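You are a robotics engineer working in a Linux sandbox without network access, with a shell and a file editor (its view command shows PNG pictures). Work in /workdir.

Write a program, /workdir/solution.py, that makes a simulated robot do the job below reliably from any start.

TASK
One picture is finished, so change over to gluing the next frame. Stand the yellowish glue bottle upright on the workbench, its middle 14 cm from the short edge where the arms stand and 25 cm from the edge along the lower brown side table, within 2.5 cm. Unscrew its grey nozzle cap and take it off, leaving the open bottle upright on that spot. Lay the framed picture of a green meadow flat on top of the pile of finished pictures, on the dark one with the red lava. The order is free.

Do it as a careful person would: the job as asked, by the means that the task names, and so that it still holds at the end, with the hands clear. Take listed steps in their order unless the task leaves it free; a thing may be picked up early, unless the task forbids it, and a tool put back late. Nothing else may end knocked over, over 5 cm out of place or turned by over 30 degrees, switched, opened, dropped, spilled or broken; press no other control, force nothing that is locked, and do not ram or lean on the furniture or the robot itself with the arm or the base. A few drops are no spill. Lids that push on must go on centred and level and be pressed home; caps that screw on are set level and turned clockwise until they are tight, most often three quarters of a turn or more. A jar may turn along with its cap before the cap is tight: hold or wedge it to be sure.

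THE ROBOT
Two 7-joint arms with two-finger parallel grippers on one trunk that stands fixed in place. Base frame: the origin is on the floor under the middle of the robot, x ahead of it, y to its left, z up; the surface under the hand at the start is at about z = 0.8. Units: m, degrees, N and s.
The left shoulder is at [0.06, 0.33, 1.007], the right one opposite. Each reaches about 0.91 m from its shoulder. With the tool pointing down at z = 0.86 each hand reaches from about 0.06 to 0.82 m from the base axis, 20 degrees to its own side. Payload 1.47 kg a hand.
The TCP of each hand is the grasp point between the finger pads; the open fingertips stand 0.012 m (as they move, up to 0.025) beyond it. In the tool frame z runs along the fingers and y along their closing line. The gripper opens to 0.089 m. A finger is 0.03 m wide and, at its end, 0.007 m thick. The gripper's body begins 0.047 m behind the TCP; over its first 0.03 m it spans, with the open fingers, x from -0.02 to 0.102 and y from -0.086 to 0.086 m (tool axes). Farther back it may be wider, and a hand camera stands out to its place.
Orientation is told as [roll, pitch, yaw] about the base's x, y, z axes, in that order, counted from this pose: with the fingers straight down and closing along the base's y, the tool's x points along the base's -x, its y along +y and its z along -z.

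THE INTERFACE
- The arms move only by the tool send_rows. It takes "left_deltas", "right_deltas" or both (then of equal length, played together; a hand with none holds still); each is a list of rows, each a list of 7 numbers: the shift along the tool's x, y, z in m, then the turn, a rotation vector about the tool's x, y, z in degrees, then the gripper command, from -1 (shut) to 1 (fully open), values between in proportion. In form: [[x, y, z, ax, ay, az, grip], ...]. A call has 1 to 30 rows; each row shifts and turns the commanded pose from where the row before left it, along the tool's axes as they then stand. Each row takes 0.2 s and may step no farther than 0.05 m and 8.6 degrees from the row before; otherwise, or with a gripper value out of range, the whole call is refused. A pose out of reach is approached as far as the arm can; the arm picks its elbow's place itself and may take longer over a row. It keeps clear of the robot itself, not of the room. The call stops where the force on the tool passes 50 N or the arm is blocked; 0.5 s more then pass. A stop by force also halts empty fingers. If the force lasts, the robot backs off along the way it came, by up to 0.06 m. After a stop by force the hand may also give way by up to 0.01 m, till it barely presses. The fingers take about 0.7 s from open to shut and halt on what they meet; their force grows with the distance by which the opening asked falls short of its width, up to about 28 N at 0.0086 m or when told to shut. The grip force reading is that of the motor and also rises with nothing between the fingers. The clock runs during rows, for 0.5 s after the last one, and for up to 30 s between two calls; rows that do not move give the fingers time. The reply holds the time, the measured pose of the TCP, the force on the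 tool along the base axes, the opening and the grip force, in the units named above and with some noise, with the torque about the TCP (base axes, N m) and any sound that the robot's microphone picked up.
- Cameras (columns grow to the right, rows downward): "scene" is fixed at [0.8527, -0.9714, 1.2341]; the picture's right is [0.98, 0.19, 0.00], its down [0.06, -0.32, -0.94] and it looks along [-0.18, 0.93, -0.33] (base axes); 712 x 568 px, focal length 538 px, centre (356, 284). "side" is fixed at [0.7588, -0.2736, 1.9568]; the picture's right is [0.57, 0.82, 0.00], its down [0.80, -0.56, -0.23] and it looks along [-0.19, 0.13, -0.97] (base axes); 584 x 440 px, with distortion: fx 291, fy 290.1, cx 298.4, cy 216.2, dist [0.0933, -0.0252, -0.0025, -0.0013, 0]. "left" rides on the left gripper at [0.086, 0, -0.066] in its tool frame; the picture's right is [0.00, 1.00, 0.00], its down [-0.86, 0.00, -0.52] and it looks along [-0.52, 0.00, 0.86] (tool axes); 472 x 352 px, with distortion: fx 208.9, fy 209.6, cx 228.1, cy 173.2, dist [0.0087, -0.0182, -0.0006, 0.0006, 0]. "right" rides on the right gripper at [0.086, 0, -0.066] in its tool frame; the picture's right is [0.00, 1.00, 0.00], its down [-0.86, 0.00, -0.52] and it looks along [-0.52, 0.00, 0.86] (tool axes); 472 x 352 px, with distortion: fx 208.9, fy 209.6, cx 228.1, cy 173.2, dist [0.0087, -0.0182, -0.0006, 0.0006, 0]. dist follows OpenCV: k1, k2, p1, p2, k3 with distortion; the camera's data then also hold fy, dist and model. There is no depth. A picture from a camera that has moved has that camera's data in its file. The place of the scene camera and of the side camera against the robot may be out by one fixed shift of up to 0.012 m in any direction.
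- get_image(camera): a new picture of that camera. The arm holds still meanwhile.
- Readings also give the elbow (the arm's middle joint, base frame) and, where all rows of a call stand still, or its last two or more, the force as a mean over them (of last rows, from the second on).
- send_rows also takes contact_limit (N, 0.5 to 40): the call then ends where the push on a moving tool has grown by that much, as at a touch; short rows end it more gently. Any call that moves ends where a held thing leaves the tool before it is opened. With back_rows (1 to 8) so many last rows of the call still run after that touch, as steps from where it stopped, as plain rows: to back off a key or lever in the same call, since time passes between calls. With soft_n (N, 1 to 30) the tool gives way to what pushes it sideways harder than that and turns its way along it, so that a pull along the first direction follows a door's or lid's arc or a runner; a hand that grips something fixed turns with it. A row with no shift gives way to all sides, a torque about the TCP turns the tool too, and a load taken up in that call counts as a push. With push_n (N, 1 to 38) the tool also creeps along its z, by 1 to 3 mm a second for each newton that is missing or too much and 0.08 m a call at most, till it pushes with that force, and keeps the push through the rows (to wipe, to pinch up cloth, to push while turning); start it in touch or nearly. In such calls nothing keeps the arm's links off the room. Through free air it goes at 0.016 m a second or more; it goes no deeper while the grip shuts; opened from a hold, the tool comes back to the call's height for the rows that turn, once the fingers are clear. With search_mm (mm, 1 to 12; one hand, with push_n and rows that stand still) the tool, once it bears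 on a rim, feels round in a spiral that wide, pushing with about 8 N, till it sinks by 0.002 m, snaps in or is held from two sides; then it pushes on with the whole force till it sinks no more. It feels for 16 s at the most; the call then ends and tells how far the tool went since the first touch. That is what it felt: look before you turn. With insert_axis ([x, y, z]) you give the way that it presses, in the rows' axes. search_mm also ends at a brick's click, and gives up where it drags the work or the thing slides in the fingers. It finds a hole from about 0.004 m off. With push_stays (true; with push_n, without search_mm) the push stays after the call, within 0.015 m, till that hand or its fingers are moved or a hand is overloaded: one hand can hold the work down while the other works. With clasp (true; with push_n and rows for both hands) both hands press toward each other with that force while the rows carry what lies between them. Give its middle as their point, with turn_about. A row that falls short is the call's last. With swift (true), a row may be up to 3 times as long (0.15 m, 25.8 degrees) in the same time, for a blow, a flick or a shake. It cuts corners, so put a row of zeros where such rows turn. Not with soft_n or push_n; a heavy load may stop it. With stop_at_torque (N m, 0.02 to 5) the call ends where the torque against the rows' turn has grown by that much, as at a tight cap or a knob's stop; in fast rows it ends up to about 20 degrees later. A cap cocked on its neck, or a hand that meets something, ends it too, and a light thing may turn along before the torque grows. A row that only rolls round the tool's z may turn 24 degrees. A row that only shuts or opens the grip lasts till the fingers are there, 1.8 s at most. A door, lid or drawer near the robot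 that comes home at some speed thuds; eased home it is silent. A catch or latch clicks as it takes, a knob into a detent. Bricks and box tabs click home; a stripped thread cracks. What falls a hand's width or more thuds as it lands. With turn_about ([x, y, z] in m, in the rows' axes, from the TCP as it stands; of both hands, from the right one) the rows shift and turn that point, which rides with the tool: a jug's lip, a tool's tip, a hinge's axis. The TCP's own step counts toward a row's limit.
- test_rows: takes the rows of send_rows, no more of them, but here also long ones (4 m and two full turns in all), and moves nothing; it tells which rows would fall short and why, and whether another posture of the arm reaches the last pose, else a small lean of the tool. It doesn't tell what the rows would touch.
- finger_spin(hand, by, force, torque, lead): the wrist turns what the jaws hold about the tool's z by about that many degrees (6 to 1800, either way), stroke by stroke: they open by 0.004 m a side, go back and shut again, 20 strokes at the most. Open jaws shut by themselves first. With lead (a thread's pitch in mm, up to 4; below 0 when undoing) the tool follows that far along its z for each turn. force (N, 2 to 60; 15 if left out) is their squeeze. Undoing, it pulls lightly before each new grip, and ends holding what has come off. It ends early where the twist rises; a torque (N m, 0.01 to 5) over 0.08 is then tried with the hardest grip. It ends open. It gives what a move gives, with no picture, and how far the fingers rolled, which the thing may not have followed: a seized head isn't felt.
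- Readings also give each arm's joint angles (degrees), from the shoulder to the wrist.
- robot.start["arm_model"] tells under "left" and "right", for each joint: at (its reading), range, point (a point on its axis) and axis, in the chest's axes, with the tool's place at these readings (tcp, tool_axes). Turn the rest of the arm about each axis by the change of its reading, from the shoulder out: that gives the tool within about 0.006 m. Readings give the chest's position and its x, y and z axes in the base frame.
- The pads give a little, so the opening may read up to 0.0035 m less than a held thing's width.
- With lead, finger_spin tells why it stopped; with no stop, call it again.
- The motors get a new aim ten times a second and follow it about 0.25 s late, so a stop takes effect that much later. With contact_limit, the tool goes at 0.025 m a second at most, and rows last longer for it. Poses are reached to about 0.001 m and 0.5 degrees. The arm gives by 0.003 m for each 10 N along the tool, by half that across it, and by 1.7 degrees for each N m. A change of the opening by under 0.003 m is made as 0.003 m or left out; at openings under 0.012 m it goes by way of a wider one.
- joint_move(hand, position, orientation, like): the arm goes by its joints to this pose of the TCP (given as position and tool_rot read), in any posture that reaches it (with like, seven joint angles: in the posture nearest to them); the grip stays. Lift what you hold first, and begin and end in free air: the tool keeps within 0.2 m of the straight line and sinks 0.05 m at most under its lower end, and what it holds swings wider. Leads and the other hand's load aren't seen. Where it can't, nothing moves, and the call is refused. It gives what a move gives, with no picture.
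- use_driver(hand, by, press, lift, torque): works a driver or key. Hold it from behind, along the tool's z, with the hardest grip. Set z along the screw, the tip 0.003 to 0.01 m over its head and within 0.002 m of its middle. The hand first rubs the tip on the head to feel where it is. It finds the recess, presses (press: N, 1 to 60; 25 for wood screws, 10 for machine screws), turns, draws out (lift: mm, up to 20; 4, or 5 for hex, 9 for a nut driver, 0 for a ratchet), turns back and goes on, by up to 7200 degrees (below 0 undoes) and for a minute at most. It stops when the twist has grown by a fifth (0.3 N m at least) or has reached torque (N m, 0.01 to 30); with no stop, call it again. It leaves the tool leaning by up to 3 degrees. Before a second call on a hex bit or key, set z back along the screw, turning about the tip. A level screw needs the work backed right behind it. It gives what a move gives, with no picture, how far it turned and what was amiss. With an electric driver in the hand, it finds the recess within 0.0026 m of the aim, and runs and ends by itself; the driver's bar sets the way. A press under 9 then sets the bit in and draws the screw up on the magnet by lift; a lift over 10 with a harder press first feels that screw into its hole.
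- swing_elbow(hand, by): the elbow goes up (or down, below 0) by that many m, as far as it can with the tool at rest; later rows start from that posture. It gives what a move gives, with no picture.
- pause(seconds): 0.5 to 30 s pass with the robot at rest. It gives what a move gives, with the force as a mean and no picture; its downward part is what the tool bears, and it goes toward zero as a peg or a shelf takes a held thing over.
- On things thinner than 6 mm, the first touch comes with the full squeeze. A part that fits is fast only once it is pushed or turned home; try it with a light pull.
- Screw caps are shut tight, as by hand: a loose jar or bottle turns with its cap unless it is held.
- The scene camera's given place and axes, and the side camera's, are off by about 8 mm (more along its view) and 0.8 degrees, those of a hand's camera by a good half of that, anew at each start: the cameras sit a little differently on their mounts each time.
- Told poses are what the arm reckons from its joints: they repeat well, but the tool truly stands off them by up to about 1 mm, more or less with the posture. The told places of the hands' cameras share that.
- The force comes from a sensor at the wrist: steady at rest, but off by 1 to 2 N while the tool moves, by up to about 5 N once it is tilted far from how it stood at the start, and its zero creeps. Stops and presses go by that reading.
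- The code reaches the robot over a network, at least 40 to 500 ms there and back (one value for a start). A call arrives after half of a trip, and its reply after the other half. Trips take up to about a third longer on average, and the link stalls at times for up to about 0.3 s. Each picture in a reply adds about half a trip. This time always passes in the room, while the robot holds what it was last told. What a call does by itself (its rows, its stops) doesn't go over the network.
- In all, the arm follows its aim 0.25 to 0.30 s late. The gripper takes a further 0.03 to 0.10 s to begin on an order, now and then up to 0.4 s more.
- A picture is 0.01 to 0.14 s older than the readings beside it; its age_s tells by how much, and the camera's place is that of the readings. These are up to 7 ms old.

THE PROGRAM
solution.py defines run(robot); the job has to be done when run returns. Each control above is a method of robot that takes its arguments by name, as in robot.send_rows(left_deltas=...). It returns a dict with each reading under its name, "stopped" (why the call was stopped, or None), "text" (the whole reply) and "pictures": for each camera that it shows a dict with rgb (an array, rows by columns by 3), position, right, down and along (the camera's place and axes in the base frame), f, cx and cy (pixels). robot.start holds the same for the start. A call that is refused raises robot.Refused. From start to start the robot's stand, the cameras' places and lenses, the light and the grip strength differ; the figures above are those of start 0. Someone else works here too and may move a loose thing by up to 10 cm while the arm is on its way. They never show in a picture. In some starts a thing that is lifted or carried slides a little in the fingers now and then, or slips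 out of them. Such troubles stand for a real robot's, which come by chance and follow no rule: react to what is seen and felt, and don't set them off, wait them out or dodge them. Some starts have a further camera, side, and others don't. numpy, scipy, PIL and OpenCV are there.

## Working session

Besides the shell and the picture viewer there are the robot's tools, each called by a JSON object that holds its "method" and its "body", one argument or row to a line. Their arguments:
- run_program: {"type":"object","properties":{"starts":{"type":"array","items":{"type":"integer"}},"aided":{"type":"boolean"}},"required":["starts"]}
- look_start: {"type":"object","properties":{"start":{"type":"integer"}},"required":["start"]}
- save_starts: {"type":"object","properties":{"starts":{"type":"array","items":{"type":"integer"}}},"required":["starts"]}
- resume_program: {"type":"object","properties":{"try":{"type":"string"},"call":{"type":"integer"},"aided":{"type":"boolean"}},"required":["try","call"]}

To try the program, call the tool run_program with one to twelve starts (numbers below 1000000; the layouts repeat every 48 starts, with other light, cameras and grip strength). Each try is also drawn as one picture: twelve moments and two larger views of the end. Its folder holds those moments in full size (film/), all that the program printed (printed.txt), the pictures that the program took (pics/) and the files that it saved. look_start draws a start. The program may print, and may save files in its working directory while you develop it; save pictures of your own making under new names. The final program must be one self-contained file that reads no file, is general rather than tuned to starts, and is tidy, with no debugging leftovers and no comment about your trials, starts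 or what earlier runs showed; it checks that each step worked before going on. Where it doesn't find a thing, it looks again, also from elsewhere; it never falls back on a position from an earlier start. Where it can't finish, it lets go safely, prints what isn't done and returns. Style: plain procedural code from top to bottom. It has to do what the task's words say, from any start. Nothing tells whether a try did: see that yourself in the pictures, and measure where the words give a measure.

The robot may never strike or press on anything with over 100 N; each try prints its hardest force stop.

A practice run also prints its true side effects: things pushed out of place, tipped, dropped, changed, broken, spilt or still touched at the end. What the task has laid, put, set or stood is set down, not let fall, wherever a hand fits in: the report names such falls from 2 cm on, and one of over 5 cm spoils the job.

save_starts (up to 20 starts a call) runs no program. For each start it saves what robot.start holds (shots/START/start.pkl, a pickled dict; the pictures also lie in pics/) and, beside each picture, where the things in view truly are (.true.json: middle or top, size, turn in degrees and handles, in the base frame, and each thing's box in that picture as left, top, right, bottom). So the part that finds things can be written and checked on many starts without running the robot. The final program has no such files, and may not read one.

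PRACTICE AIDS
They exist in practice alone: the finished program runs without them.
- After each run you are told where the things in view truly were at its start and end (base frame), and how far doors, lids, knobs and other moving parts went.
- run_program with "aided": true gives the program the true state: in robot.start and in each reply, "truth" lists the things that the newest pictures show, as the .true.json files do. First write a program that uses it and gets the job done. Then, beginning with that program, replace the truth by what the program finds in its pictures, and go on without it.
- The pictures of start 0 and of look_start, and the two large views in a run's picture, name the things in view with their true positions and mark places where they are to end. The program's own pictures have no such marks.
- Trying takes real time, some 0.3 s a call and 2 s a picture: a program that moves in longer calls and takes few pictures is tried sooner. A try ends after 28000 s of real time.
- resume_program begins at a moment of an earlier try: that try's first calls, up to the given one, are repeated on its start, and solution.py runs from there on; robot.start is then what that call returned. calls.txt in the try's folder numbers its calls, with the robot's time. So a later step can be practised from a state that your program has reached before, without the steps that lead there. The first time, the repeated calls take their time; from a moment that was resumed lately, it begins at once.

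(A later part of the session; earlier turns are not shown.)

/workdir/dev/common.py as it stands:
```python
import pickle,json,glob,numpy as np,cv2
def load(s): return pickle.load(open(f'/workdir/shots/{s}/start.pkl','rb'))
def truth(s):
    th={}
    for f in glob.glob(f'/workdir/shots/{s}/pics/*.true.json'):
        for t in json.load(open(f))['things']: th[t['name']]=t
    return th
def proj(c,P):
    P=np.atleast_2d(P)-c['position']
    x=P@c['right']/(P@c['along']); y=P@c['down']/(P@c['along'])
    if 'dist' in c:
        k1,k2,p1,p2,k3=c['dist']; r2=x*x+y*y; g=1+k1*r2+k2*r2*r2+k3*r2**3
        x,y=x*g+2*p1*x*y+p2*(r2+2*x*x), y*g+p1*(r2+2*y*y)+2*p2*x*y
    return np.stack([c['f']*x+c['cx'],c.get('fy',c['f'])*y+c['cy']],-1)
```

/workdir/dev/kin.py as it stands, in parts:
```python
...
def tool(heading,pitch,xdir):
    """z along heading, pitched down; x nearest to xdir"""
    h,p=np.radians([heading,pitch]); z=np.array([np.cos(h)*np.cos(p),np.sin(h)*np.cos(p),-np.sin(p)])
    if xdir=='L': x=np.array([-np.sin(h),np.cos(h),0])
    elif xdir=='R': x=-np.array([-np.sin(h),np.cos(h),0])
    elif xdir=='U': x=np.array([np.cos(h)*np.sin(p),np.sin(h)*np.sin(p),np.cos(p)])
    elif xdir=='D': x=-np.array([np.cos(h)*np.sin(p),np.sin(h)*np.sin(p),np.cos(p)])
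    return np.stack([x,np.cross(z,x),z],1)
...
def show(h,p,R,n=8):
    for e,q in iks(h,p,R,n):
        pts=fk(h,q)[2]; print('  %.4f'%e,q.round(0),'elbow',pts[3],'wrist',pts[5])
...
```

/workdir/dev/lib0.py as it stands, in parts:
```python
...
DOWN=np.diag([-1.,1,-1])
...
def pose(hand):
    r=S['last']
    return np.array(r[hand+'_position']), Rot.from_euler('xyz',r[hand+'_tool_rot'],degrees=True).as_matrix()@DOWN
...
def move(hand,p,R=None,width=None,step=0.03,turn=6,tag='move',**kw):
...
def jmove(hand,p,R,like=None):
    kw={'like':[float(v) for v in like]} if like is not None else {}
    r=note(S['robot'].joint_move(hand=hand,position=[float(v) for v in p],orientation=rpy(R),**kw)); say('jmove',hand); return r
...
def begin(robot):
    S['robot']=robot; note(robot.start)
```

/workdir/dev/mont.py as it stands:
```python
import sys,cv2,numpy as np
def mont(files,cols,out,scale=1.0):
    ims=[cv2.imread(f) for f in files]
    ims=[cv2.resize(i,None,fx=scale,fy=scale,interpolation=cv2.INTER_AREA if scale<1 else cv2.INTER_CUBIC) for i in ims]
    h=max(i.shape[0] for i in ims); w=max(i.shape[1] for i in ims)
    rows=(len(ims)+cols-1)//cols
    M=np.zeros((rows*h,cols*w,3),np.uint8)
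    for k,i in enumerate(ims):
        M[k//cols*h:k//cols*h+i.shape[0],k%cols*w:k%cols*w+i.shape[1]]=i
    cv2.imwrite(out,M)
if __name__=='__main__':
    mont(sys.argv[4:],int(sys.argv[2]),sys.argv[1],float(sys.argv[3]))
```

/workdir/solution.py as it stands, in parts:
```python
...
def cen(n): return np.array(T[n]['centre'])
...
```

View /workdir/start0/pics/000_side.png

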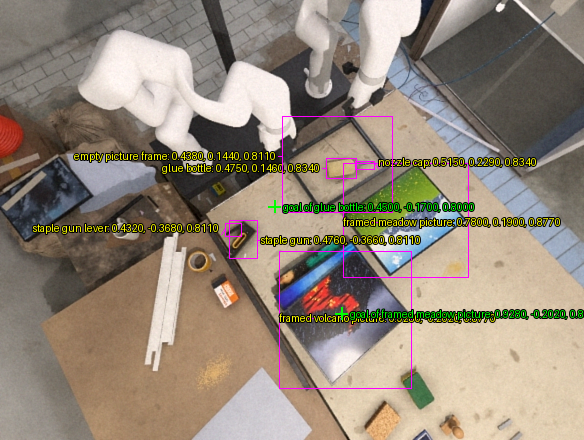

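View /workdir/start0/pics/000_scene.png

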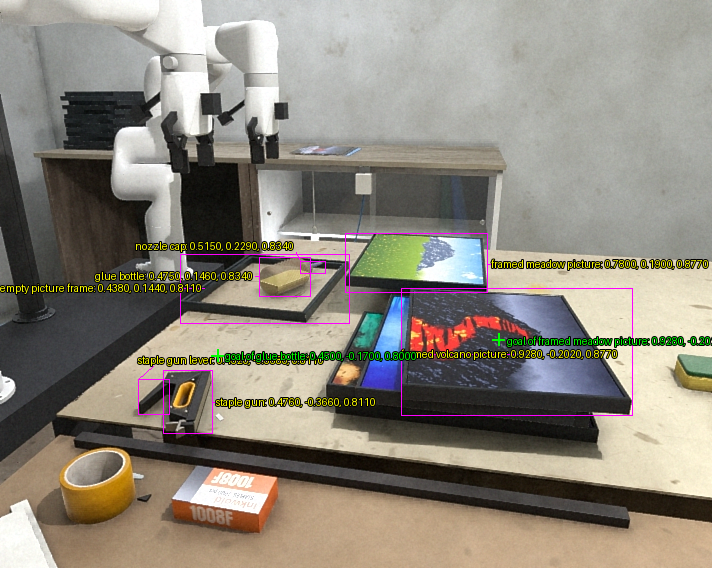

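```bash
cd /workdir; cat dev/tab.py; cat dev/cams.py; cat shots/0/pics/000_side.true.json | head -c 5000; ls runs/007_start1 runs/007_start1/pics; nproc; free -g; python3 -c "import cv2,scipy,numpy;print(cv2.__version__,scipy.__version__,numpy.__version__)"
```

```text
import json,glob,pickle
for s in range(48):
    th={}
    for f in glob.glob(f'shots/{s}/pics/*.true.json'):
        for t in json.load(open(f))['things']: th[t['name']]=t
    d=pickle.load(open(f'shots/{s}/start.pkl','rb'))
    def g(n):
        t=th.get(n)
        if not t: return 'none'
        c=t.get('centre',t.get('top'))
        return '%.3f %.3f %.3f %4d'%(*c,t.get('yaw',0))
    print(s,'B',g('glue bottle'),'C',g('nozzle cap')[:12],'M',g('framed meadow picture'),'V',g('framed volcano picture'),'E',g('empty picture frame'),'S',g('staple gun'),'W',g('workbench front'),len(d['pictures']), set(th)-{'glue bottle','nozzle cap','framed meadow picture','framed volcano picture','empty picture frame','staple gun','staple gun lever','workbench front'} or '')
for s in range(48):
    d=pickle.load(open(f'shots/{s}/start.pkl','rb'))
    th={}
    for f in glob.glob(f'shots/{s}/pics/*.true.json'):
        for t in json.load(open(f))['things']: th[t['name']]=t
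    print(s,d['left_position'],d['right_position'],d['chest position'],d['scene']['position'] if 'scene' in d else d['pictures']['scene']['position'],th['glue bottle']['size'],th['nozzle cap']['size'],th['framed meadow picture']['size'], d['pictures']['left']['rgb'].shape, d['pictures']['left']['f'])
import sys; sys.path.insert(0,'dev')
from common import *
from scipy.spatial.transform import Rotation as Rot
np.set_printoptions(precision=4,suppress=True,linewidth=220)
for s in range(0,48,3):
    d=load(s)
    for h in ('left','right'):
        c=d['pictures'][h]; R=Rot.from_euler('xyz',d[h+'_tool_rot'],degrees=True).as_matrix()@np.diag([-1,1,-1])
        print(s,h,R.T@(c['position']-d[h+'_position']),R.T@c['along'],c['f'],c['fy'],c['cx'],c['cy'],c['dist'],c['rgb'].shape)
    c=d['pictures']['scene']; print('   scene',c['f'],c['rgb'].shape,c.get('dist'), 'side',d['pictures']['side']['position'],d['pictures']['side']['f'])
{"time_s": 0.0, "things": [{"name": "glue bottle", "centre": [0.475, 0.146, 0.834], "size": [0.068, 0.068, 0.132], "yaw": -26.0, "tilt": 90, "foot_top_z": [0.796, 0.872], "box": [326, 158, 356, 178]}, {"name": "workbench front", "top": [0.49, -0.03, 0.8], "size": [0.72, 0.34], "yaw": -90.0}, {"name": "framed meadow picture", "centre": [0.78, 0.19, 0.877], "size": [0.356, 0.279, 0.022], "yaw": -90.0, "tilt": 0, "foot_top_z": [0.866, 0.888], "box": [343, 163, 468, 277]}, {"name": "framed volcano picture", "centre": [0.928, -0.202, 0.877], "size": [0.356, 0.279, 0.022], "yaw": -86.0, "tilt": 0, "foot_top_z": [0.866, 0.888], "box": [279, 251, 411, 388]}, {"name": "nozzle cap", "centre": [0.515, 0.229, 0.834], "size": [0.03, 0.03, 0.076], "yaw": -26.0, "tilt": 90, "foot_top_z": [0.817, 0.85], "box": [355, 161, 374, 169]}, {"name": "empty picture frame", "centre":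 [0.438, 0.144, 0.811], "size": [0.356, 0.279, 0.022], "yaw": -92.0, "tilt": 0, "foot_top_z": [0.8, 0.822], "box": [282, 116, 392, 212]}, {"name": "staple gun", "centre": [0.476, -0.366, 0.811], "size": [0.139, 0.022, 0.066], "yaw": -73.0, "tilt": 90, "foot_top_z": [0.8, 0.822], "box": [229, 220, 257, 258]}, {"name": "staple gun lever", "centre": [0.432, -0.368, 0.811], "handles": [[0.43, -0.384, 0.811]], "moves": "turns", "axis": [0.0, 0.0, 1.0], "pivot": [0.438, -0.321, 0.811], "now": -0.0, "shut_open": [0.0, 26.0], "box": [225, 223, 241, 236]}]}runs/007_start1:
calls.txt
film
film.png
pics
printed.txt
solution.py

runs/007_start1/pics:
000_left.json
000_left.png
000_right.json
000_right.png
000_scene.json
000_scene.png
000_side.json
000_side.png
005_side.json
005_side.png
014_side.json
014_side.png
031_side.json
031_side.png
044_side.json
044_side.png
062_side.json
062_side.png
2
               total        used        free      shared  buff/cache   available
Mem:               3           0           3           0           0           3
Swap:              0           0           0
4.12.0 1.16.1 2.3.5
```

```bash
cd /workdir; python3 dev/mont.py dev/m1.png 3 1.0 shots/1/pics/000_left.png shots/2/pics/000_left.png shots/3/pics/000_right.png shots/4/pics/000_right.png shots/5/pics/000_left.png shots/6/pics/000_right.png; cat > dev/k3.py <<'E'
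from kin import *
def rz(a): return Rot.from_euler('z',a,degrees=True).as_matrix()
for h,p,R in (('right',[0.62,-0.2,1.2],tool(0,40,'U')),('right',[0.70,-0.2,1.2],tool(0,45,'U')),('right',[0.36,-0.3,1.15],tool(0,59,'U')),('right',[0.4,-0.3,1.2],tool(0,90,'D')),('right',[0.5,-0.25,1.2],tool(0,121,'D')),('left',[0.62,0.25,1.2],tool(0,50,'U')),('left',[0.40,0.2,1.15],tool(0,59,'U'))):
    print(h,p); show(h,p,R,3)
E
cd dev; python3 k3.py; python3 -c "
from kin import *
print(M['left']['range']);print(M['right']['range'])"
```

```text
right [0.62, -0.2, 1.2]
  0.0000 [  4. -12.  11. 114. -19.  30.  27.] elbow [ 0.047 -0.321  1.304] wrist [ 0.388 -0.235  1.307]
  0.0000 [ 39. -13. -21. 113. -32.  33.  36.] elbow [ 0.058 -0.356  1.304] wrist [ 0.392 -0.245  1.312]
  0.0000 [-121.  -20.  121.   67. -168.  -52. -173.] elbow [ 0.164 -0.245  1.273] wrist [ 0.479 -0.191  1.416]
right [0.7, -0.2, 1.2]
  0.0000 [ 38.   6. -25.  93. -11.  39.  19.] elbow [ 0.133 -0.302  1.294] wrist [ 0.475 -0.225  1.324]
  0.0000 [ 15.   5.  -1.  93. -15.  39.  22.] elbow [ 0.136 -0.311  1.294] wrist [ 0.476 -0.228  1.324]
  0.0208 [  23.   43.  -37.   23. -157.  -68. -173.] elbow [ 0.285 -0.269  1.192] wrist [ 0.551 -0.198  1.41 ]
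right [0.36, -0.3, 1.15]
  0.0000 [-23. -62.  15. 141.  21.  70. -14.] elbow [-0.151 -0.227  1.19 ] wrist [ 0.17  -0.282  1.323]
  0.0000 [ 60. -67. -21. 138. -42.  84.  44.] elbow [-0.048 -0.556  1.168] wrist [ 0.186 -0.353  1.333]
  0.0286 [ -14.  -30.   15.  113. -173.  -65. -173.] elbow [-0.035 -0.291  1.286] wrist [ 0.297 -0.282  1.4  ]
right [0.4, -0.3, 1.2]
  0.0000 [  34.  -22.  -20.   98.   -8.  103. -166.] elbow [ 0.015 -0.382  1.297] wrist [ 0.326 -0.318  1.447]
  0.0000 [-34. -24.  27.  98.  11. 103. 173.] elbow [ 0.01  -0.267  1.293] wrist [ 0.325 -0.291  1.447]
  0.0000 [ 104.  -52.  -44.   94.  -40.  122. -130.] elbow [ 0.145 -0.524  1.216] wrist [ 0.351 -0.358  1.447]
right [0.5, -0.25, 1.2]
  0.0195 [   3.   38.   13.   23.   -0.  146. -164.] elbow [ 0.279 -0.305  1.207] wrist [ 0.538 -0.276  1.442]
  0.0217 [ 23.  44. -75.  23.  54. 153. 173.] elbow [ 0.277 -0.291  1.207] wrist [ 0.533 -0.246  1.443]
  0.0195 [   7.   58. -173.   23. -173.  172. -160.] elbow [ 0.28  -0.308  1.206] wrist [ 0.54  -0.281  1.441]
left [0.62, 0.25, 1.2]
  0.0000 [ 49. -12. -35. 106. -21.  46.  22.] elbow [0.07  0.365 1.302] wrist [0.408 0.279 1.344]
  0.0000 [112. -53. -59. 101. -76.  81.  49.] elbow [0.184 0.515 1.204] wrist [0.423 0.307 1.357]
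  0.0057 [  23.   27.  -24.   44. -173.  -71. -173.] elbow [0.23  0.281 1.246] wrist [0.521 0.238 1.438]
left [0.4, 0.2, 1.15]
  0.0000 [ 18. -44.   7. 134.  -9.  61.  27.] elbow [-0.099  0.375  1.255] wrist [0.215 0.234 1.327]
  0.0000 [ 94. -58. -31. 129. -56.  91.  66.] elbow [0.101 0.554 1.199] wrist [0.246 0.269 1.345]
  0.0000 [ 86. -55. -29. 130. -51.  86.  62.] elbow [0.071 0.544 1.213] wrist [0.243 0.267 1.343]
[[-175.0, 175.0], [-116.0, 118.0], [-175.0, 175.0], [-3.0, 181.0], [-175.0, 175.0], [-95.0, 178.0], [-175.0, 175.0]]
[[-175.0, 175.0], [-116.0, 118.0], [-175.0, 175.0], [-3.0, 181.0], [-175.0, 175.0], [-95.0, 178.0], [-175.0, 175.0]]
```

View /workdir/dev/m1.png

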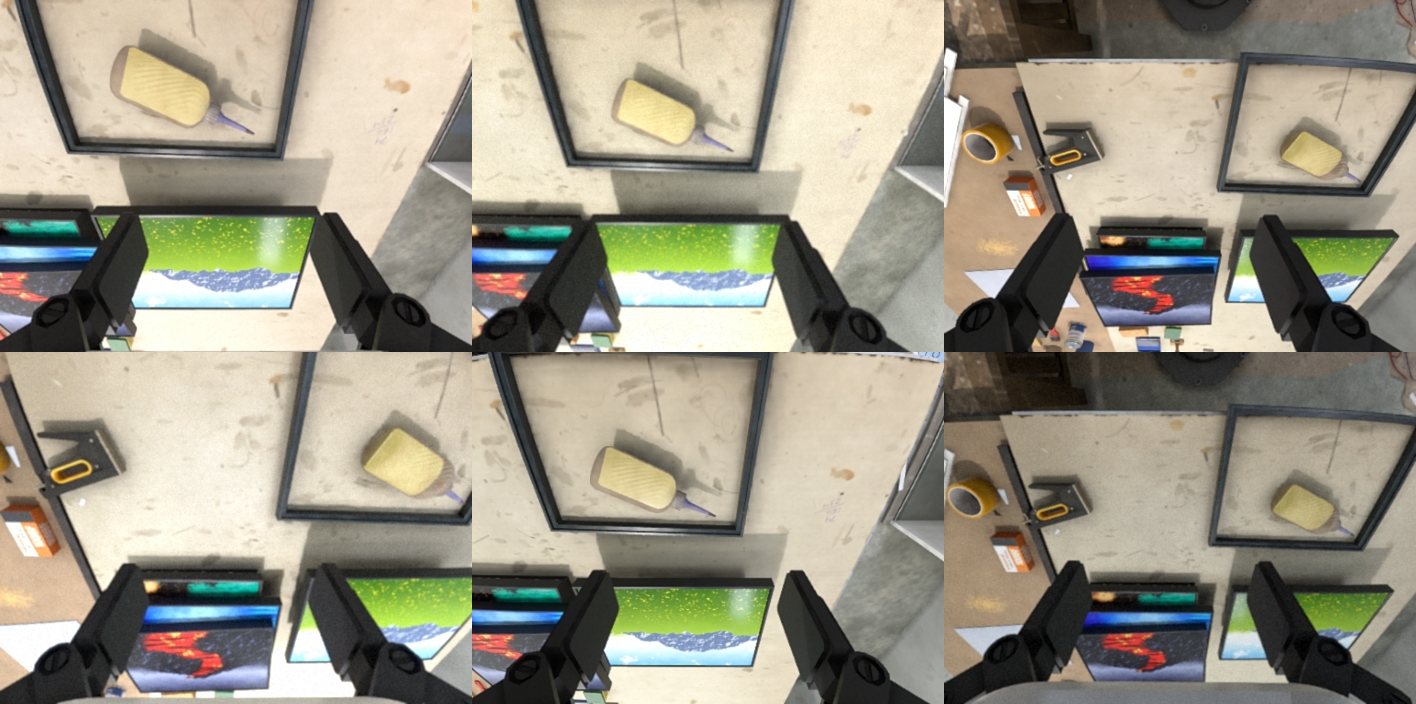

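```bash
cd /workdir; cat > dev/survey.py <<'E'
def say(tag,hand): pass
def run(robot):
    begin(robot)
    T={t['name']:t for t in robot.start['truth']}
    m,v,b,c=[np.array(T[n]['centre']) for n in ('framed meadow picture','framed volcano picture','glue bottle','nozzle cap')]
    out={'truth':T,'start':{k:robot.start['pictures'][k] for k in robot.start['pictures']}}
    def shot(h,n):
        r=robot.get_image(camera=h); out[n]=dict(r['pictures'][h],tcp=pose(h),hand=h)
    move('right',[0.32,-0.28,1.17],DOWN); shot('right','corner')
    jmove('right',[v[0]-0.25,v[1],1.2],tool(0,50,'U'),[20,0,0,100,-15,40,22]); shot('right','pile1')
    move('right',[v[0]-0.25,v[1]-0.15,1.2],tool(20,50,'U')); shot('right','pile2')
    jmove('left',[m[0]-0.2,m[1],1.2],tool(0,60,'U'),[49,-12,-35,106,-21,46,22]); shot('left','meadow1')
    move('left',[v[0]-0.27,0.12,1.2],tool(-50,40,'U')); shot('left','pile3')
    jmove('left',[0.5,0.48,1.2],tool(-45,45,'U')); shot('left','park')
    a=np.degrees(np.arctan2(*(c-b)[1::-1])); R=tool(a,100,'U')
    jmove('left',b-0.2*R[:,2]+0.03*R[:,0],R,[17,9,3,129,14,44,74]); shot('left','bottle1')
    move('left',b-0.08*R[:,2]); shot('left','bottle2')
    pickle.dump(out,open('survey.pkl','wb'))
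E
cat dev/lib0.py dev/survey.py > solution.py; cp runs/007_start1/solution.py dev/aided0.py
```

```text
(no output)
```

{"method": "run_program", "body": {
  "starts": [14,15,16,17,18,19,20,21,22,23],
  "aided": true
}}

```text
start 14: the program ran to its end; ended at 24 s after 16 calls; force stops 0; side effects: none; picture: runs/008_start14/film.png
truly, at the start (base frame, m): glue bottle middle [0.425, 0.146, 0.834], turned -26.0 degrees; workbench front top [0.44, -0.03, 0.8], turned -90.0 degrees; framed meadow picture middle [0.73, 0.19, 0.877], turned -90.0 degrees; framed volcano picture middle [0.878, -0.202, 0.877], turned -86.0 degrees; staple gun middle [0.426, -0.366, 0.811], turned -73.0 degrees; nozzle cap middle [0.465, 0.229, 0.834], turned -26.0 degrees; staple gun lever middle [0.382, -0.368, 0.811], turned to -0.0 degrees (shut 0.0, open 26.0); staple magazine middle [0.462, -0.386, 0.811], slid to 0.0003 (shut 0.0, open 0.09); board offcut middle [0.493, -0.383, 0.801], turned -90.0 degrees; empty picture frame middle [0.388, 0.144, 0.811], turned -92.0 degrees; magazine catch middle [0.456, -0.429, 0.811], turned to -0.0 degrees (shut 0.0, open 28.0); framed night sky picture middle [0.827, -0.194, 0.855], turned -90.0 degrees; framed lagoon picture middle [0.818, -0.198, 0.833], turned -1.0 degrees; board offcut middle [0.419, -0.493, 0.776], turned -90.0 degrees
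truly, at the end (base frame, m): glue bottle middle [0.425, 0.146, 0.834], turned -26.0 degrees; workbench front top [0.44, -0.03, 0.8], turned -90.0 degrees; framed meadow picture middle [0.73, 0.19, 0.877], turned -90.0 degrees; framed volcano picture middle [0.878, -0.202, 0.877], turned -86.0 degrees; nozzle cap middle [0.465, 0.229, 0.834], turned -26.0 degrees; empty picture frame middle [0.388, 0.144, 0.811], turned -92.0 degrees; pine test block middle [0.73, 0.19, 0.817], turned -90.0 degrees; staple magazine middle [0.462, -0.386, 0.811], slid to 0.0003 (shut 0.0, open 0.09); framed night sky picture middle [0.827, -0.194, 0.855], turned -90.0 degrees; moulding length middle [0.665, -0.449, 0.782], turned -1.0 degrees; magazine catch middle [0.456, -0.429, 0.811], turned to -0.0 degrees (shut 0.0, open 28.0); framed lagoon picture middle [0.818, -0.198, 0.833], turned -1.0 degrees; staple gun middle [0.426, -0.366, 0.811], turned -73.0 degrees; staple box middle [0.563, -0.518, 0.789], turned 179.0 degrees
truly, parts that move: staple gun lever turns from 0 (shut) to 26 (open) degrees: -0 at the start, -0 to -0 on the way, -0 at the end; staple magazine slides from 0 (shut) to 90 (open) mm: 0.3 at the start, 0.3 to 0.3 on the way, 0.3 at the end; magazine catch turns from 0 (shut) to 28 (open) degrees: -0 at the start, -0 to -0 on the way, -0 at the end

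start 15: the program ran to its end; ended at 24 s after 16 calls; force stops 0; side effects: none; picture: runs/008_start15/film.png
truly, at the start (base frame, m): glue bottle middle [0.475, 0.146, 0.834], turned -26.0 degrees; workbench front top [0.49, -0.03, 0.8], turned -90.0 degrees; framed meadow picture middle [0.78, 0.19, 0.877], turned -90.0 degrees; framed volcano picture middle [0.928, -0.201, 0.877], turned -86.0 degrees; nozzle cap middle [0.514, 0.229, 0.834], turned -26.0 degrees; empty picture frame middle [0.437, 0.144, 0.811], turned -92.0 degrees; staple gun middle [0.476, -0.366, 0.811], turned -73.0 degrees; staple gun lever middle [0.432, -0.368, 0.811], turned to -0.0 degrees (shut 0.0, open 26.0)
truly, at the end (base frame, m): glue bottle middle [0.475, 0.146, 0.834], turned -26.0 degrees; workbench front top [0.49, -0.03, 0.8], turned -90.0 degrees; framed meadow picture middle [0.78, 0.19, 0.877], turned -90.0 degrees; framed volcano picture middle [0.928, -0.201, 0.877], turned -86.0 degrees; nozzle cap middle [0.514, 0.229, 0.834], turned -26.0 degrees; empty picture frame middle [0.437, 0.144, 0.811], turned -92.0 degrees; board offcut middle [0.543, -0.383, 0.801], turned -90.0 degrees; staple magazine middle [0.512, -0.386, 0.811], slid to 0.0003 (shut 0.0, open 0.09); framed night sky picture middle [0.877, -0.194, 0.855], turned -90.0 degrees; moulding length middle [0.715, -0.449, 0.782], turned -1.0 degrees; magazine catch middle [0.506, -0.429, 0.811], turned to -0.0 degrees (shut 0.0, open 28.0); framed lagoon picture middle [0.868, -0.198, 0.833], turned -1.0 degrees; staple gun middle [0.476, -0.366, 0.811], turned -73.0 degrees; staple box middle [0.613, -0.518, 0.789], turned 179.0 degrees
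truly, parts that move: staple gun lever turns from 0 (shut) to 26 (open) degrees: -0 at the start, -0 to -0 on the way, -0 at the end; staple magazine slides from 0 (shut) to 90 (open) mm: 0.3 at the start, 0.3 to 0.3 on the way, 0.3 at the end; magazine catch turns from 0 (shut) to 28 (open) degrees: -0 at the start, -0 to -0 on the way, -0 at the end

start 16: the program ran to its end; ended at 31 s after 16 calls; force stops 0; side effects: none; picture: runs/008_start16/film.png
truly, at the start (base frame, m): glue bottle middle [0.375, 0.146, 0.834], turned -26.0 degrees; workbench front top [0.39, -0.03, 0.8], turned -90.0 degrees; framed meadow picture middle [0.68, 0.19, 0.877], turned -90.0 degrees; framed volcano picture middle [0.828, -0.201, 0.877], turned -86.0 degrees; nozzle cap middle [0.414, 0.229, 0.834], turned -26.0 degrees; empty picture frame middle [0.337, 0.144, 0.811], turned -92.0 degrees; staple gun middle [0.376, -0.366, 0.811], turned -73.0 degrees; staple gun lever middle [0.332, -0.368, 0.811], turned to -0.0 degrees (shut 0.0, open 26.0); staple magazine middle [0.412, -0.386, 0.811], slid to 0.0003 (shut 0.0, open 0.09); board offcut middle [0.443, -0.383, 0.801], turned -90.0 degrees; magazine catch middle [0.406, -0.429, 0.811], turned to -0.0 degrees (shut 0.0, open 28.0)
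truly, at the end (base frame, m): glue bottle middle [0.375, 0.146, 0.834], turned -26.0 degrees; workbench front top [0.39, -0.03, 0.8], turned -90.0 degrees; framed meadow picture middle [0.68, 0.19, 0.877], turned -90.0 degrees; framed volcano picture middle [0.828, -0.201, 0.877], turned -86.0 degrees; nozzle cap middle [0.414, 0.229, 0.834], turned -26.0 degrees; empty picture frame middle [0.337, 0.144, 0.811], turned -92.0 degrees; board offcut middle [0.443, -0.383, 0.801], turned -90.0 degrees; staple magazine middle [0.412, -0.386, 0.811], slid to 0.0003 (shut 0.0, open 0.09); framed night sky picture middle [0.777, -0.194, 0.855], turned -90.0 degrees; moulding length middle [0.615, -0.449, 0.782], turned -1.0 degrees; magazine catch middle [0.406, -0.429, 0.811], turned to -0.0 degrees (shut 0.0, open 28.0); framed lagoon picture middle [0.768, -0.198, 0.833], turned -1.0 degrees; staple gun middle [0.376, -0.366, 0.811], turned -73.0 degrees; staple box middle [0.513, -0.518, 0.789], turned 179.0 degrees
truly, parts that move: staple gun lever turns from 0 (shut) to 26 (open) degrees: -0 at the start, -0 to -0 on the way, -0 at the end; staple magazine slides from 0 (shut) to 90 (open) mm: 0.3 at the start, 0.3 to 0.3 on the way, 0.3 at the end; magazine catch turns from 0 (shut) to 28 (open) degrees: -0 at the start, -0 to -0 on the way, -0 at the end

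start 17: the program ran to its end; ended at 23 s after 16 calls; force stops 0; side effects: none; picture: runs/008_start17/film.png
truly, at the start (base frame, m): glue bottle middle [0.425, 0.146, 0.834], turned -26.0 degrees; workbench front top [0.44, -0.03, 0.8], turned -90.0 degrees; framed meadow picture middle [0.73, 0.19, 0.877], turned -90.0 degrees; framed volcano picture middle [0.878, -0.202, 0.877], turned -86.0 degrees; staple gun middle [0.426, -0.366, 0.811], turned -73.0 degrees; staple gun lever middle [0.382, -0.368, 0.811], turned to -0.0 degrees (shut 0.0, open 26.0); staple magazine middle [0.462, -0.386, 0.811], slid to 0.0003 (shut 0.0, open 0.09); nozzle cap middle [0.465, 0.229, 0.834], turned -26.0 degrees; board offcut middle [0.493, -0.383, 0.801], turned -90.0 degrees; empty picture frame middle [0.388, 0.144, 0.811], turned -92.0 degrees; magazine catch middle [0.456, -0.429, 0.811], turned to -0.0 degrees (shut 0.0, open 28.0); board offcut middle [0.419, -0.493, 0.776], turned -90.0 degrees; framed night sky picture middle [0.827, -0.194, 0.855], turned -90.0 degrees; framed lagoon picture middle [0.818, -0.198, 0.833], turned -1.0 degrees; packing tape roll middle [0.411, -0.538, 0.799], turned -90.0 degrees
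truly, at the end (base frame, m): glue bottle middle [0.425, 0.146, 0.834], turned -26.0 degrees; workbench front top [0.44, -0.03, 0.8], turned -90.0 degrees; framed meadow picture middle [0.73, 0.19, 0.877], turned -90.0 degrees; framed volcano picture middle [0.878, -0.202, 0.877], turned -86.0 degrees; nozzle cap middle [0.465, 0.229, 0.834], turned -26.0 degrees; empty picture frame middle [0.388, 0.144, 0.811], turned -92.0 degrees; pine test block middle [0.73, 0.19, 0.817], turned -90.0 degrees; staple magazine middle [0.462, -0.386, 0.811], slid to 0.0003 (shut 0.0, open 0.09); framed night sky picture middle [0.827, -0.194, 0.855], turned -90.0 degrees; moulding length middle [0.665, -0.449, 0.782], turned -1.0 degrees; magazine catch middle [0.456, -0.429, 0.811], turned to -0.0 degrees (shut 0.0, open 28.0); framed lagoon picture middle [0.818, -0.198, 0.833], turned -1.0 degrees; staple gun middle [0.426, -0.366, 0.811], turned -73.0 degrees; staple box middle [0.563, -0.518, 0.789], turned 179.0 degrees
truly, parts that move: staple gun lever turns from 0 (shut) to 26 (open) degrees: -0 at the start, -0 to -0 on the way, -0 at the end; staple magazine slides from 0 (shut) to 90 (open) mm: 0.3 at the start, 0.3 to 0.3 on the way, 0.3 at the end; magazine catch turns from 0 (shut) to 28 (open) degrees: -0 at the start, -0 to -0 on the way, -0 at the end

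start 18: the program ran to its end; ended at 23 s after 16 calls; force stops 0; side effects: none; picture: runs/008_start18/film.png
truly, at the start (base frame, m): glue bottle middle [0.475, 0.146, 0.834], turned -26.0 degrees; workbench front top [0.49, -0.03, 0.8], turned -90.0 degrees; framed meadow picture middle [0.78, 0.19, 0.877], turned -90.0 degrees; framed volcano picture middle [0.928, -0.202, 0.877], turned -86.0 degrees; nozzle cap middle [0.515, 0.229, 0.834], turned -26.0 degrees; empty picture frame middle [0.438, 0.144, 0.811], turned -92.0 degrees; staple gun middle [0.476, -0.366, 0.811], turned -73.0 degrees; staple gun lever middle [0.432, -0.368, 0.811], turned to -0.0 degrees (shut 0.0, open 26.0); staple magazine middle [0.512, -0.386, 0.811], slid to 0.0003 (shut 0.0, open 0.09)
truly, at the end (base frame, m): glue bottle middle [0.475, 0.146, 0.834], turned -26.0 degrees; workbench front top [0.49, -0.03, 0.8], turned -90.0 degrees; framed meadow picture middle [0.78, 0.19, 0.877], turned -90.0 degrees; framed volcano picture middle [0.928, -0.202, 0.877], turned -86.0 degrees; nozzle cap middle [0.515, 0.229, 0.834], turned -26.0 degrees; empty picture frame middle [0.438, 0.144, 0.811], turned -92.0 degrees; board offcut middle [0.543, -0.383, 0.801], turned -90.0 degrees; staple magazine middle [0.512, -0.386, 0.811], slid to 0.0003 (shut 0.0, open 0.09); framed night sky picture middle [0.877, -0.195, 0.855], turned -90.0 degrees; moulding length middle [0.715, -0.449, 0.782], turned -1.0 degrees; magazine catch middle [0.506, -0.429, 0.811], turned to -0.0 degrees (shut 0.0, open 28.0); framed lagoon picture middle [0.868, -0.198, 0.833], turned -1.0 degrees; staple gun middle [0.476, -0.366, 0.811], turned -73.0 degrees; staple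 box middle [0.613, -0.518, 0.789], turned 179.0 degrees
truly, parts that move: staple gun lever turns from 0 (shut) to 26 (open) degrees: -0 at the start, -0 to -0 on the way, -0 at the end; staple magazine slides from 0 (shut) to 90 (open) mm: 0.3 at the start, 0.3 to 0.3 on the way, 0.3 at the end; magazine catch turns from 0 (shut) to 28 (open) degrees: -0 at the start, -0 to -0 on the way, -0 at the end

start 19: the program ran to its end; ended at 22 s after 16 calls; force stops 0; side effects: none; picture: runs/008_start19/film.png
truly, at the start (base frame, m): glue bottle middle [0.375, 0.146, 0.834], turned -26.0 degrees; workbench front top [0.39, -0.03, 0.8], turned -90.0 degrees; framed meadow picture middle [0.68, 0.19, 0.877], turned -90.0 degrees; framed volcano picture middle [0.828, -0.202, 0.877], turned -86.0 degrees; nozzle cap middle [0.415, 0.229, 0.834], turned -26.0 degrees; empty picture frame middle [0.338, 0.144, 0.811], turned -92.0 degrees; staple gun middle [0.376, -0.366, 0.811], turned -73.0 degrees; staple gun lever middle [0.332, -0.368, 0.811], turned to -0.0 degrees (shut 0.0, open 26.0); staple magazine middle [0.412, -0.386, 0.811], slid to 0.0003 (shut 0.0, open 0.09); board offcut middle [0.443, -0.383, 0.801], turned -90.0 degrees; pine test block middle [0.68, 0.19, 0.817], turned -90.0 degrees; magazine catch middle [0.406, -0.429, 0.811], turned to -0.0 degrees (shut 0.0, open 28.0)
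truly, at the end (base frame, m): glue bottle middle [0.375, 0.146, 0.834], turned -26.0 degrees; workbench front top [0.39, -0.03, 0.8], turned -90.0 degrees; framed meadow picture middle [0.68, 0.19, 0.877], turned -90.0 degrees; framed volcano picture middle [0.828, -0.202, 0.877], turned -86.0 degrees; nozzle cap middle [0.415, 0.229, 0.834], turned -26.0 degrees; empty picture frame middle [0.338, 0.144, 0.811], turned -92.0 degrees; pine test block middle [0.68, 0.19, 0.817], turned -90.0 degrees; board offcut middle [0.443, -0.383, 0.801], turned -90.0 degrees; staple magazine middle [0.412, -0.386, 0.811], slid to 0.0003 (shut 0.0, open 0.09); framed night sky picture middle [0.777, -0.194, 0.855], turned -90.0 degrees; moulding length middle [0.615, -0.449, 0.782], turned -1.0 degrees; magazine catch middle [0.406, -0.429, 0.811], turned to -0.0 degrees (shut 0.0, open 28.0); framed lagoon picture middle [0.768, -0.198, 0.833], turned -1.0 degrees; staple gun middle [0.376, -0.366, 0.811], turned -73.0 degrees; staple box middle [0.513, -0.518, 0.789], turned 179.0 degrees
truly, parts that move: staple gun lever turns from 0 (shut) to 26 (open) degrees: -0 at the start, -0 to -0 on the way, -0 at the end; staple magazine slides from 0 (shut) to 90 (open) mm: 0.3 at the start, 0.3 to 0.3 on the way, 0.3 at the end; magazine catch turns from 0 (shut) to 28 (open) degrees: -0 at the start, -0 to -0 on the way, -0 at the end

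start 20: the program ran to its end; ended at 23 s after 16 calls; force stops 0; side effects: none; picture: runs/008_start20/film.png
truly, at the start (base frame, m): glue bottle middle [0.425, 0.146, 0.834], turned -26.0 degrees; workbench front top [0.44, -0.03, 0.8], turned -90.0 degrees; framed meadow picture middle [0.73, 0.19, 0.877], turned -90.0 degrees; framed volcano picture middle [0.878, -0.202, 0.877], turned -86.0 degrees; nozzle cap middle [0.465, 0.229, 0.834], turned -26.0 degrees; empty picture frame middle [0.388, 0.144, 0.811], turned -92.0 degrees; staple gun middle [0.426, -0.366, 0.811], turned -73.0 degrees; staple gun lever middle [0.382, -0.368, 0.811], turned to -0.0 degrees (shut 0.0, open 26.0); staple magazine middle [0.462, -0.386, 0.811], slid to 0.0003 (shut 0.0, open 0.09); board offcut middle [0.493, -0.383, 0.801], turned -90.0 degrees
truly, at the end (base frame, m): glue bottle middle [0.425, 0.146, 0.834], turned -26.0 degrees; workbench front top [0.44, -0.03, 0.8], turned -90.0 degrees; framed meadow picture middle [0.73, 0.19, 0.877], turned -90.0 degrees; framed volcano picture middle [0.878, -0.202, 0.877], turned -86.0 degrees; nozzle cap middle [0.465, 0.229, 0.834], turned -26.0 degrees; empty picture frame middle [0.388, 0.144, 0.811], turned -92.0 degrees; board offcut middle [0.493, -0.383, 0.801], turned -90.0 degrees; staple magazine middle [0.462, -0.386, 0.811], slid to 0.0003 (shut 0.0, open 0.09); framed night sky picture middle [0.827, -0.194, 0.855], turned -90.0 degrees; moulding length middle [0.665, -0.449, 0.782], turned -1.0 degrees; magazine catch middle [0.456, -0.429, 0.811], turned to -0.0 degrees (shut 0.0, open 28.0); framed lagoon picture middle [0.818, -0.198, 0.833], turned -1.0 degrees; staple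 gun middle [0.426, -0.366, 0.811], turned -73.0 degrees; staple box middle [0.563, -0.518, 0.789], turned 179.0 degrees
truly, parts that move: staple gun lever turns from 0 (shut) to 26 (open) degrees: -0 at the start, -0 to -0 on the way, -0 at the end; staple magazine slides from 0 (shut) to 90 (open) mm: 0.3 at the start, 0.3 to 0.3 on the way, 0.3 at the end; magazine catch turns from 0 (shut) to 28 (open) degrees: -0 at the start, -0 to -0 on the way, -0 at the end

start 21: the program ran to its end; ended at 24 s after 16 calls; force stops 0; side effects: none; picture: runs/008_start21/film.png
truly, at the start (base frame, m): glue bottle middle [0.375, 0.146, 0.834], turned -26.0 degrees; workbench front top [0.39, -0.03, 0.8], turned -90.0 degrees; framed meadow picture middle [0.68, 0.19, 0.877], turned -90.0 degrees; framed volcano picture middle [0.828, -0.202, 0.877], turned -86.0 degrees; nozzle cap middle [0.415, 0.229, 0.834], turned -26.0 degrees; empty picture frame middle [0.338, 0.144, 0.811], turned -92.0 degrees; pine test block middle [0.68, 0.19, 0.817], turned -90.0 degrees; staple gun middle [0.376, -0.366, 0.811], turned -73.0 degrees; staple gun lever middle [0.332, -0.368, 0.811], turned to -0.0 degrees (shut 0.0, open 26.0); staple magazine middle [0.412, -0.386, 0.811], slid to 0.0003 (shut 0.0, open 0.09)
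truly, at the end (base frame, m): glue bottle middle [0.375, 0.146, 0.834], turned -26.0 degrees; workbench front top [0.39, -0.03, 0.8], turned -90.0 degrees; framed meadow picture middle [0.68, 0.19, 0.877], turned -90.0 degrees; framed volcano picture middle [0.828, -0.202, 0.877], turned -86.0 degrees; nozzle cap middle [0.415, 0.229, 0.834], turned -26.0 degrees; empty picture frame middle [0.338, 0.144, 0.811], turned -92.0 degrees; pine test block middle [0.68, 0.19, 0.817], turned -90.0 degrees; board offcut middle [0.443, -0.383, 0.801], turned -90.0 degrees; staple magazine middle [0.412, -0.386, 0.811], slid to 0.0003 (shut 0.0, open 0.09); framed night sky picture middle [0.777, -0.194, 0.855], turned -90.0 degrees; moulding length middle [0.615, -0.449, 0.782], turned -1.0 degrees; magazine catch middle [0.406, -0.429, 0.811], turned to -0.0 degrees (shut 0.0, open 28.0); framed lagoon picture middle [0.768, -0.198, 0.833], turned -1.0 degrees; staple gun middle [0.376, -0.366, 0.811], turned -73.0 degrees; staple box middle [0.513, -0.518, 0.789], turned 179.0 degrees
truly, parts that move: staple gun lever turns from 0 (shut) to 26 (open) degrees: -0 at the start, -0 to -0 on the way, -0 at the end; staple magazine slides from 0 (shut) to 90 (open) mm: 0.3 at the start, 0.3 to 0.3 on the way, 0.3 at the end; magazine catch turns from 0 (shut) to 28 (open) degrees: -0 at the start, -0 to -0 on the way, -0 at the end

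start 22: the program ran to its end; ended at 28 s after 16 calls; force stops 0; side effects: none; picture: runs/008_start22/film.png
truly, at the start (base frame, m): glue bottle middle [0.425, 0.146, 0.834], turned -26.0 degrees; workbench front top [0.44, -0.03, 0.8], turned -90.0 degrees; framed meadow picture middle [0.73, 0.19, 0.877], turned -90.0 degrees; framed volcano picture middle [0.878, -0.201, 0.877], turned -86.0 degrees; nozzle cap middle [0.464, 0.229, 0.834], turned -26.0 degrees; empty picture frame middle [0.387, 0.144, 0.811], turned -92.0 degrees; staple gun middle [0.426, -0.366, 0.811], turned -73.0 degrees; staple gun lever middle [0.382, -0.368, 0.811], turned to -0.0 degrees (shut 0.0, open 26.0); staple magazine middle [0.462, -0.386, 0.811], slid to 0.0003 (shut 0.0, open 0.09); board offcut middle [0.493, -0.383, 0.801], turned -90.0 degrees; magazine catch middle [0.456, -0.429, 0.811], turned to -0.0 degrees (shut 0.0, open 28.0)
truly, at the end (base frame, m): glue bottle middle [0.425, 0.146, 0.834], turned -26.0 degrees; workbench front top [0.44, -0.03, 0.8], turned -90.0 degrees; framed meadow picture middle [0.73, 0.19, 0.877], turned -90.0 degrees; framed volcano picture middle [0.878, -0.201, 0.877], turned -86.0 degrees; nozzle cap middle [0.464, 0.229, 0.834], turned -26.0 degrees; empty picture frame middle [0.387, 0.144, 0.811], turned -92.0 degrees; staple magazine middle [0.462, -0.386, 0.811], slid to 0.0003 (shut 0.0, open 0.09); framed night sky picture middle [0.827, -0.194, 0.855], turned -90.0 degrees; moulding length middle [0.665, -0.449, 0.782], turned -1.0 degrees; magazine catch middle [0.456, -0.429, 0.811], turned to -0.0 degrees (shut 0.0, open 28.0); framed lagoon picture middle [0.818, -0.198, 0.833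], turned -1.0 degrees; staple gun middle [0.426, -0.366, 0.811], turned -73.0 degrees; staple box middle [0.563, -0.518, 0.789], turned 179.0 degrees
truly, parts that move: staple gun lever turns from 0 (shut) to 26 (open) degrees: -0 at the start, -0 to -0 on the way, -0 at the end; staple magazine slides from 0 (shut) to 90 (open) mm: 0.3 at the start, 0.3 to 0.3 on the way, 0.3 at the end; magazine catch turns from 0 (shut) to 28 (open) degrees: -0 at the start, -0 to -0 on the way, -0 at the end

start 23: the program ran to its end; ended at 22 s after 16 calls; force stops 0; side effects: none; picture: runs/008_start23/film.png
truly, at the start (base frame, m): glue bottle middle [0.375, 0.146, 0.834], turned -26.0 degrees; workbench front top [0.39, -0.03, 0.8], turned -90.0 degrees; framed meadow picture middle [0.68, 0.19, 0.877], turned -90.0 degrees; framed volcano picture middle [0.828, -0.202, 0.877], turned -86.0 degrees; nozzle cap middle [0.415, 0.229, 0.834], turned -26.0 degrees; empty picture frame middle [0.338, 0.144, 0.811], turned -92.0 degrees; staple gun middle [0.376, -0.366, 0.811], turned -73.0 degrees; staple gun lever middle [0.332, -0.368, 0.811], turned to -0.0 degrees (shut 0.0, open 26.0); staple magazine middle [0.412, -0.386, 0.811], slid to 0.0003 (shut 0.0, open 0.09); board offcut middle [0.443, -0.383, 0.801], turned -90.0 degrees; magazine catch middle [0.406, -0.429, 0.811], turned to -0.0 degrees (shut 0.0, open 28.0)
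truly, at the end (base frame, m): glue bottle middle [0.375, 0.146, 0.834], turned -26.0 degrees; workbench front top [0.39, -0.03, 0.8], turned -90.0 degrees; framed meadow picture middle [0.68, 0.19, 0.877], turned -90.0 degrees; framed volcano picture middle [0.828, -0.202, 0.877], turned -86.0 degrees; nozzle cap middle [0.415, 0.229, 0.834], turned -26.0 degrees; empty picture frame middle [0.338, 0.144, 0.811], turned -92.0 degrees; board offcut middle [0.443, -0.383, 0.801], turned -90.0 degrees; staple magazine middle [0.412, -0.386, 0.811], slid to 0.0003 (shut 0.0, open 0.09); framed night sky picture middle [0.777, -0.194, 0.855], turned -90.0 degrees; moulding length middle [0.615, -0.449, 0.782], turned -1.0 degrees; magazine catch middle [0.406, -0.429, 0.811], turned to -0.0 degrees (shut 0.0, open 28.0); framed lagoon picture middle [0.768, -0.198, 0.833], turned -1.0 degrees; staple gun middle [0.376, -0.366, 0.811], turned -73.0 degrees; staple box middle [0.513, -0.518, 0.789], turned 179.0 degrees
truly, parts that move: staple gun lever turns from 0 (shut) to 26 (open) degrees: -0 at the start, -0 to -0 on the way, -0 at the end; staple magazine slides from 0 (shut) to 90 (open) mm: 0.3 at the start, 0.3 to 0.3 on the way, 0.3 at the end; magazine catch turns from 0 (shut) to 28 (open) degrees: -0 at the start, -0 to -0 on the way, -0 at the end
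```

```bash
cd /workdir; ls runs/008_start14 runs/008_start14/pics; python3 dev/mont.py dev/m1.png 3 1.0 $(ls runs/008_start14/pics/0[0-9][1-9]_*.png runs/008_start14/pics/010_*.png 2>/dev/null | sort)
```

```text
runs/008_start14:
calls.txt
film
film.png
pics
printed.txt
solution.py
survey.pkl

runs/008_start14/pics:
000_left.json
000_left.png
000_right.json
000_right.png
000_scene.json
000_scene.png
000_side.json
000_side.png
002_right.json
002_right.png
005_right.json
005_right.png
007_right.json
007_right.png
010_left.json
010_left.png
012_left.json
012_left.png
014_left.json
014_left.png
017_left.json
017_left.png
019_left.json
019_left.png
```

View /workdir/dev/m1.png

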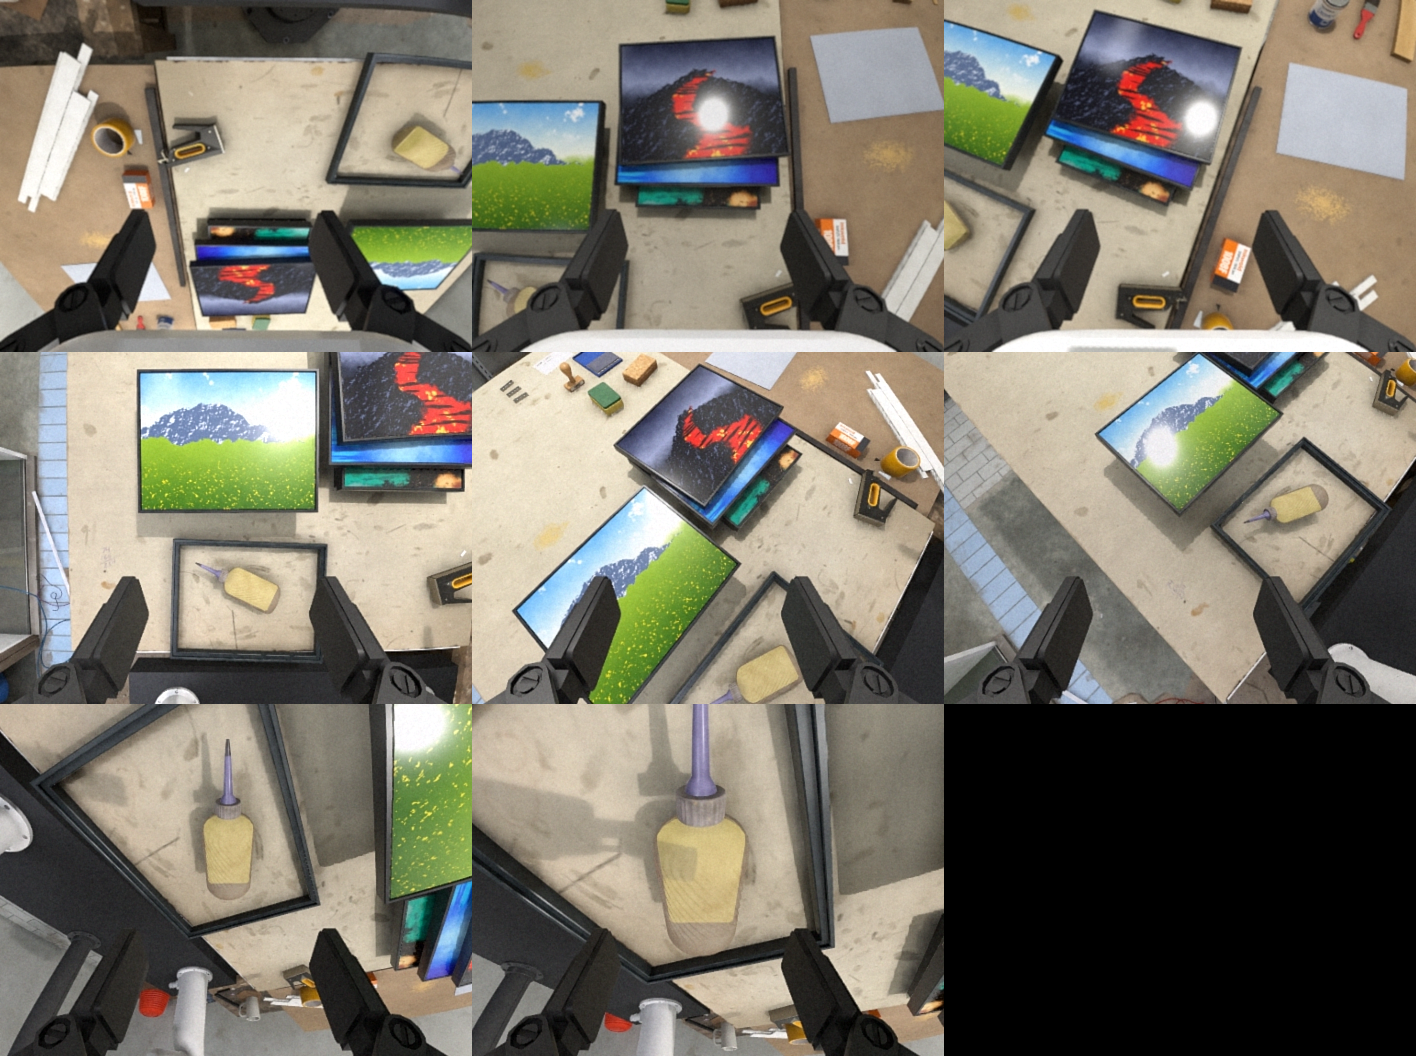

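```bash
cd /workdir/dev; cat > data.py <<'E'
import pickle,glob,numpy as np,cv2
from common import *
def surveys():
    return {int(f.split('start')[1].split('/')[0]):pickle.load(open(f,'rb')) for f in sorted(glob.glob('/workdir/runs/008_start*/survey.pkl'))}
def ortho(c,cen,half,res=0.001):
    xs=np.arange(-half[0],half[0],res); ys=np.arange(-half[1],half[1],res)
    P=np.stack(np.meshgrid(cen[0]-xs,cen[1]-ys,[cen[2]],indexing='ij'),-1).reshape(-1,3)
    uv=proj(c,P).reshape(len(xs),len(ys),2).astype(np.float32)
    return cv2.remap(c['rgb'],uv[...,0],uv[...,1],cv2.INTER_CUBIC)
def sheet(ims,cols,out):
    h=max(i.shape[0] for i in ims); w=max(i.shape[1] for i in ims); rows=(len(ims)+cols-1)//cols
    M=np.zeros((rows*h,cols*w,3),np.uint8)
    for k,i in enumerate(ims): M[k//cols*h:k//cols*h+i.shape[0],k%cols*w:k%cols*w+i.shape[1]]=i if i.ndim==3 else i[...,None]
    cv2.imwrite(out,M[...,::-1])
E
cat > o1.py <<'E'
from data import *
D=surveys(); ims=[]
print(D[14]['pile1'].keys())
for s in (14,15,16,18):
    d=D[s]
    for n,k in (('framed volcano picture','pile1'),('framed volcano picture','pile3'),('framed meadow picture','meadow1')):
        c=np.array(d['truth'][n]['centre'])+[0,0,0.011]
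        ims.append(ortho(d[k],c,(0.17,0.21),0.001))
sheet(ims,3,'m1.png')
E
python3 o1.py
```

```text
dict_keys(['position', 'right', 'down', 'along', 'f', 'cx', 'cy', 'fy', 'dist', 'model', 'age_s', 'rgb', 'tcp', 'hand'])
```

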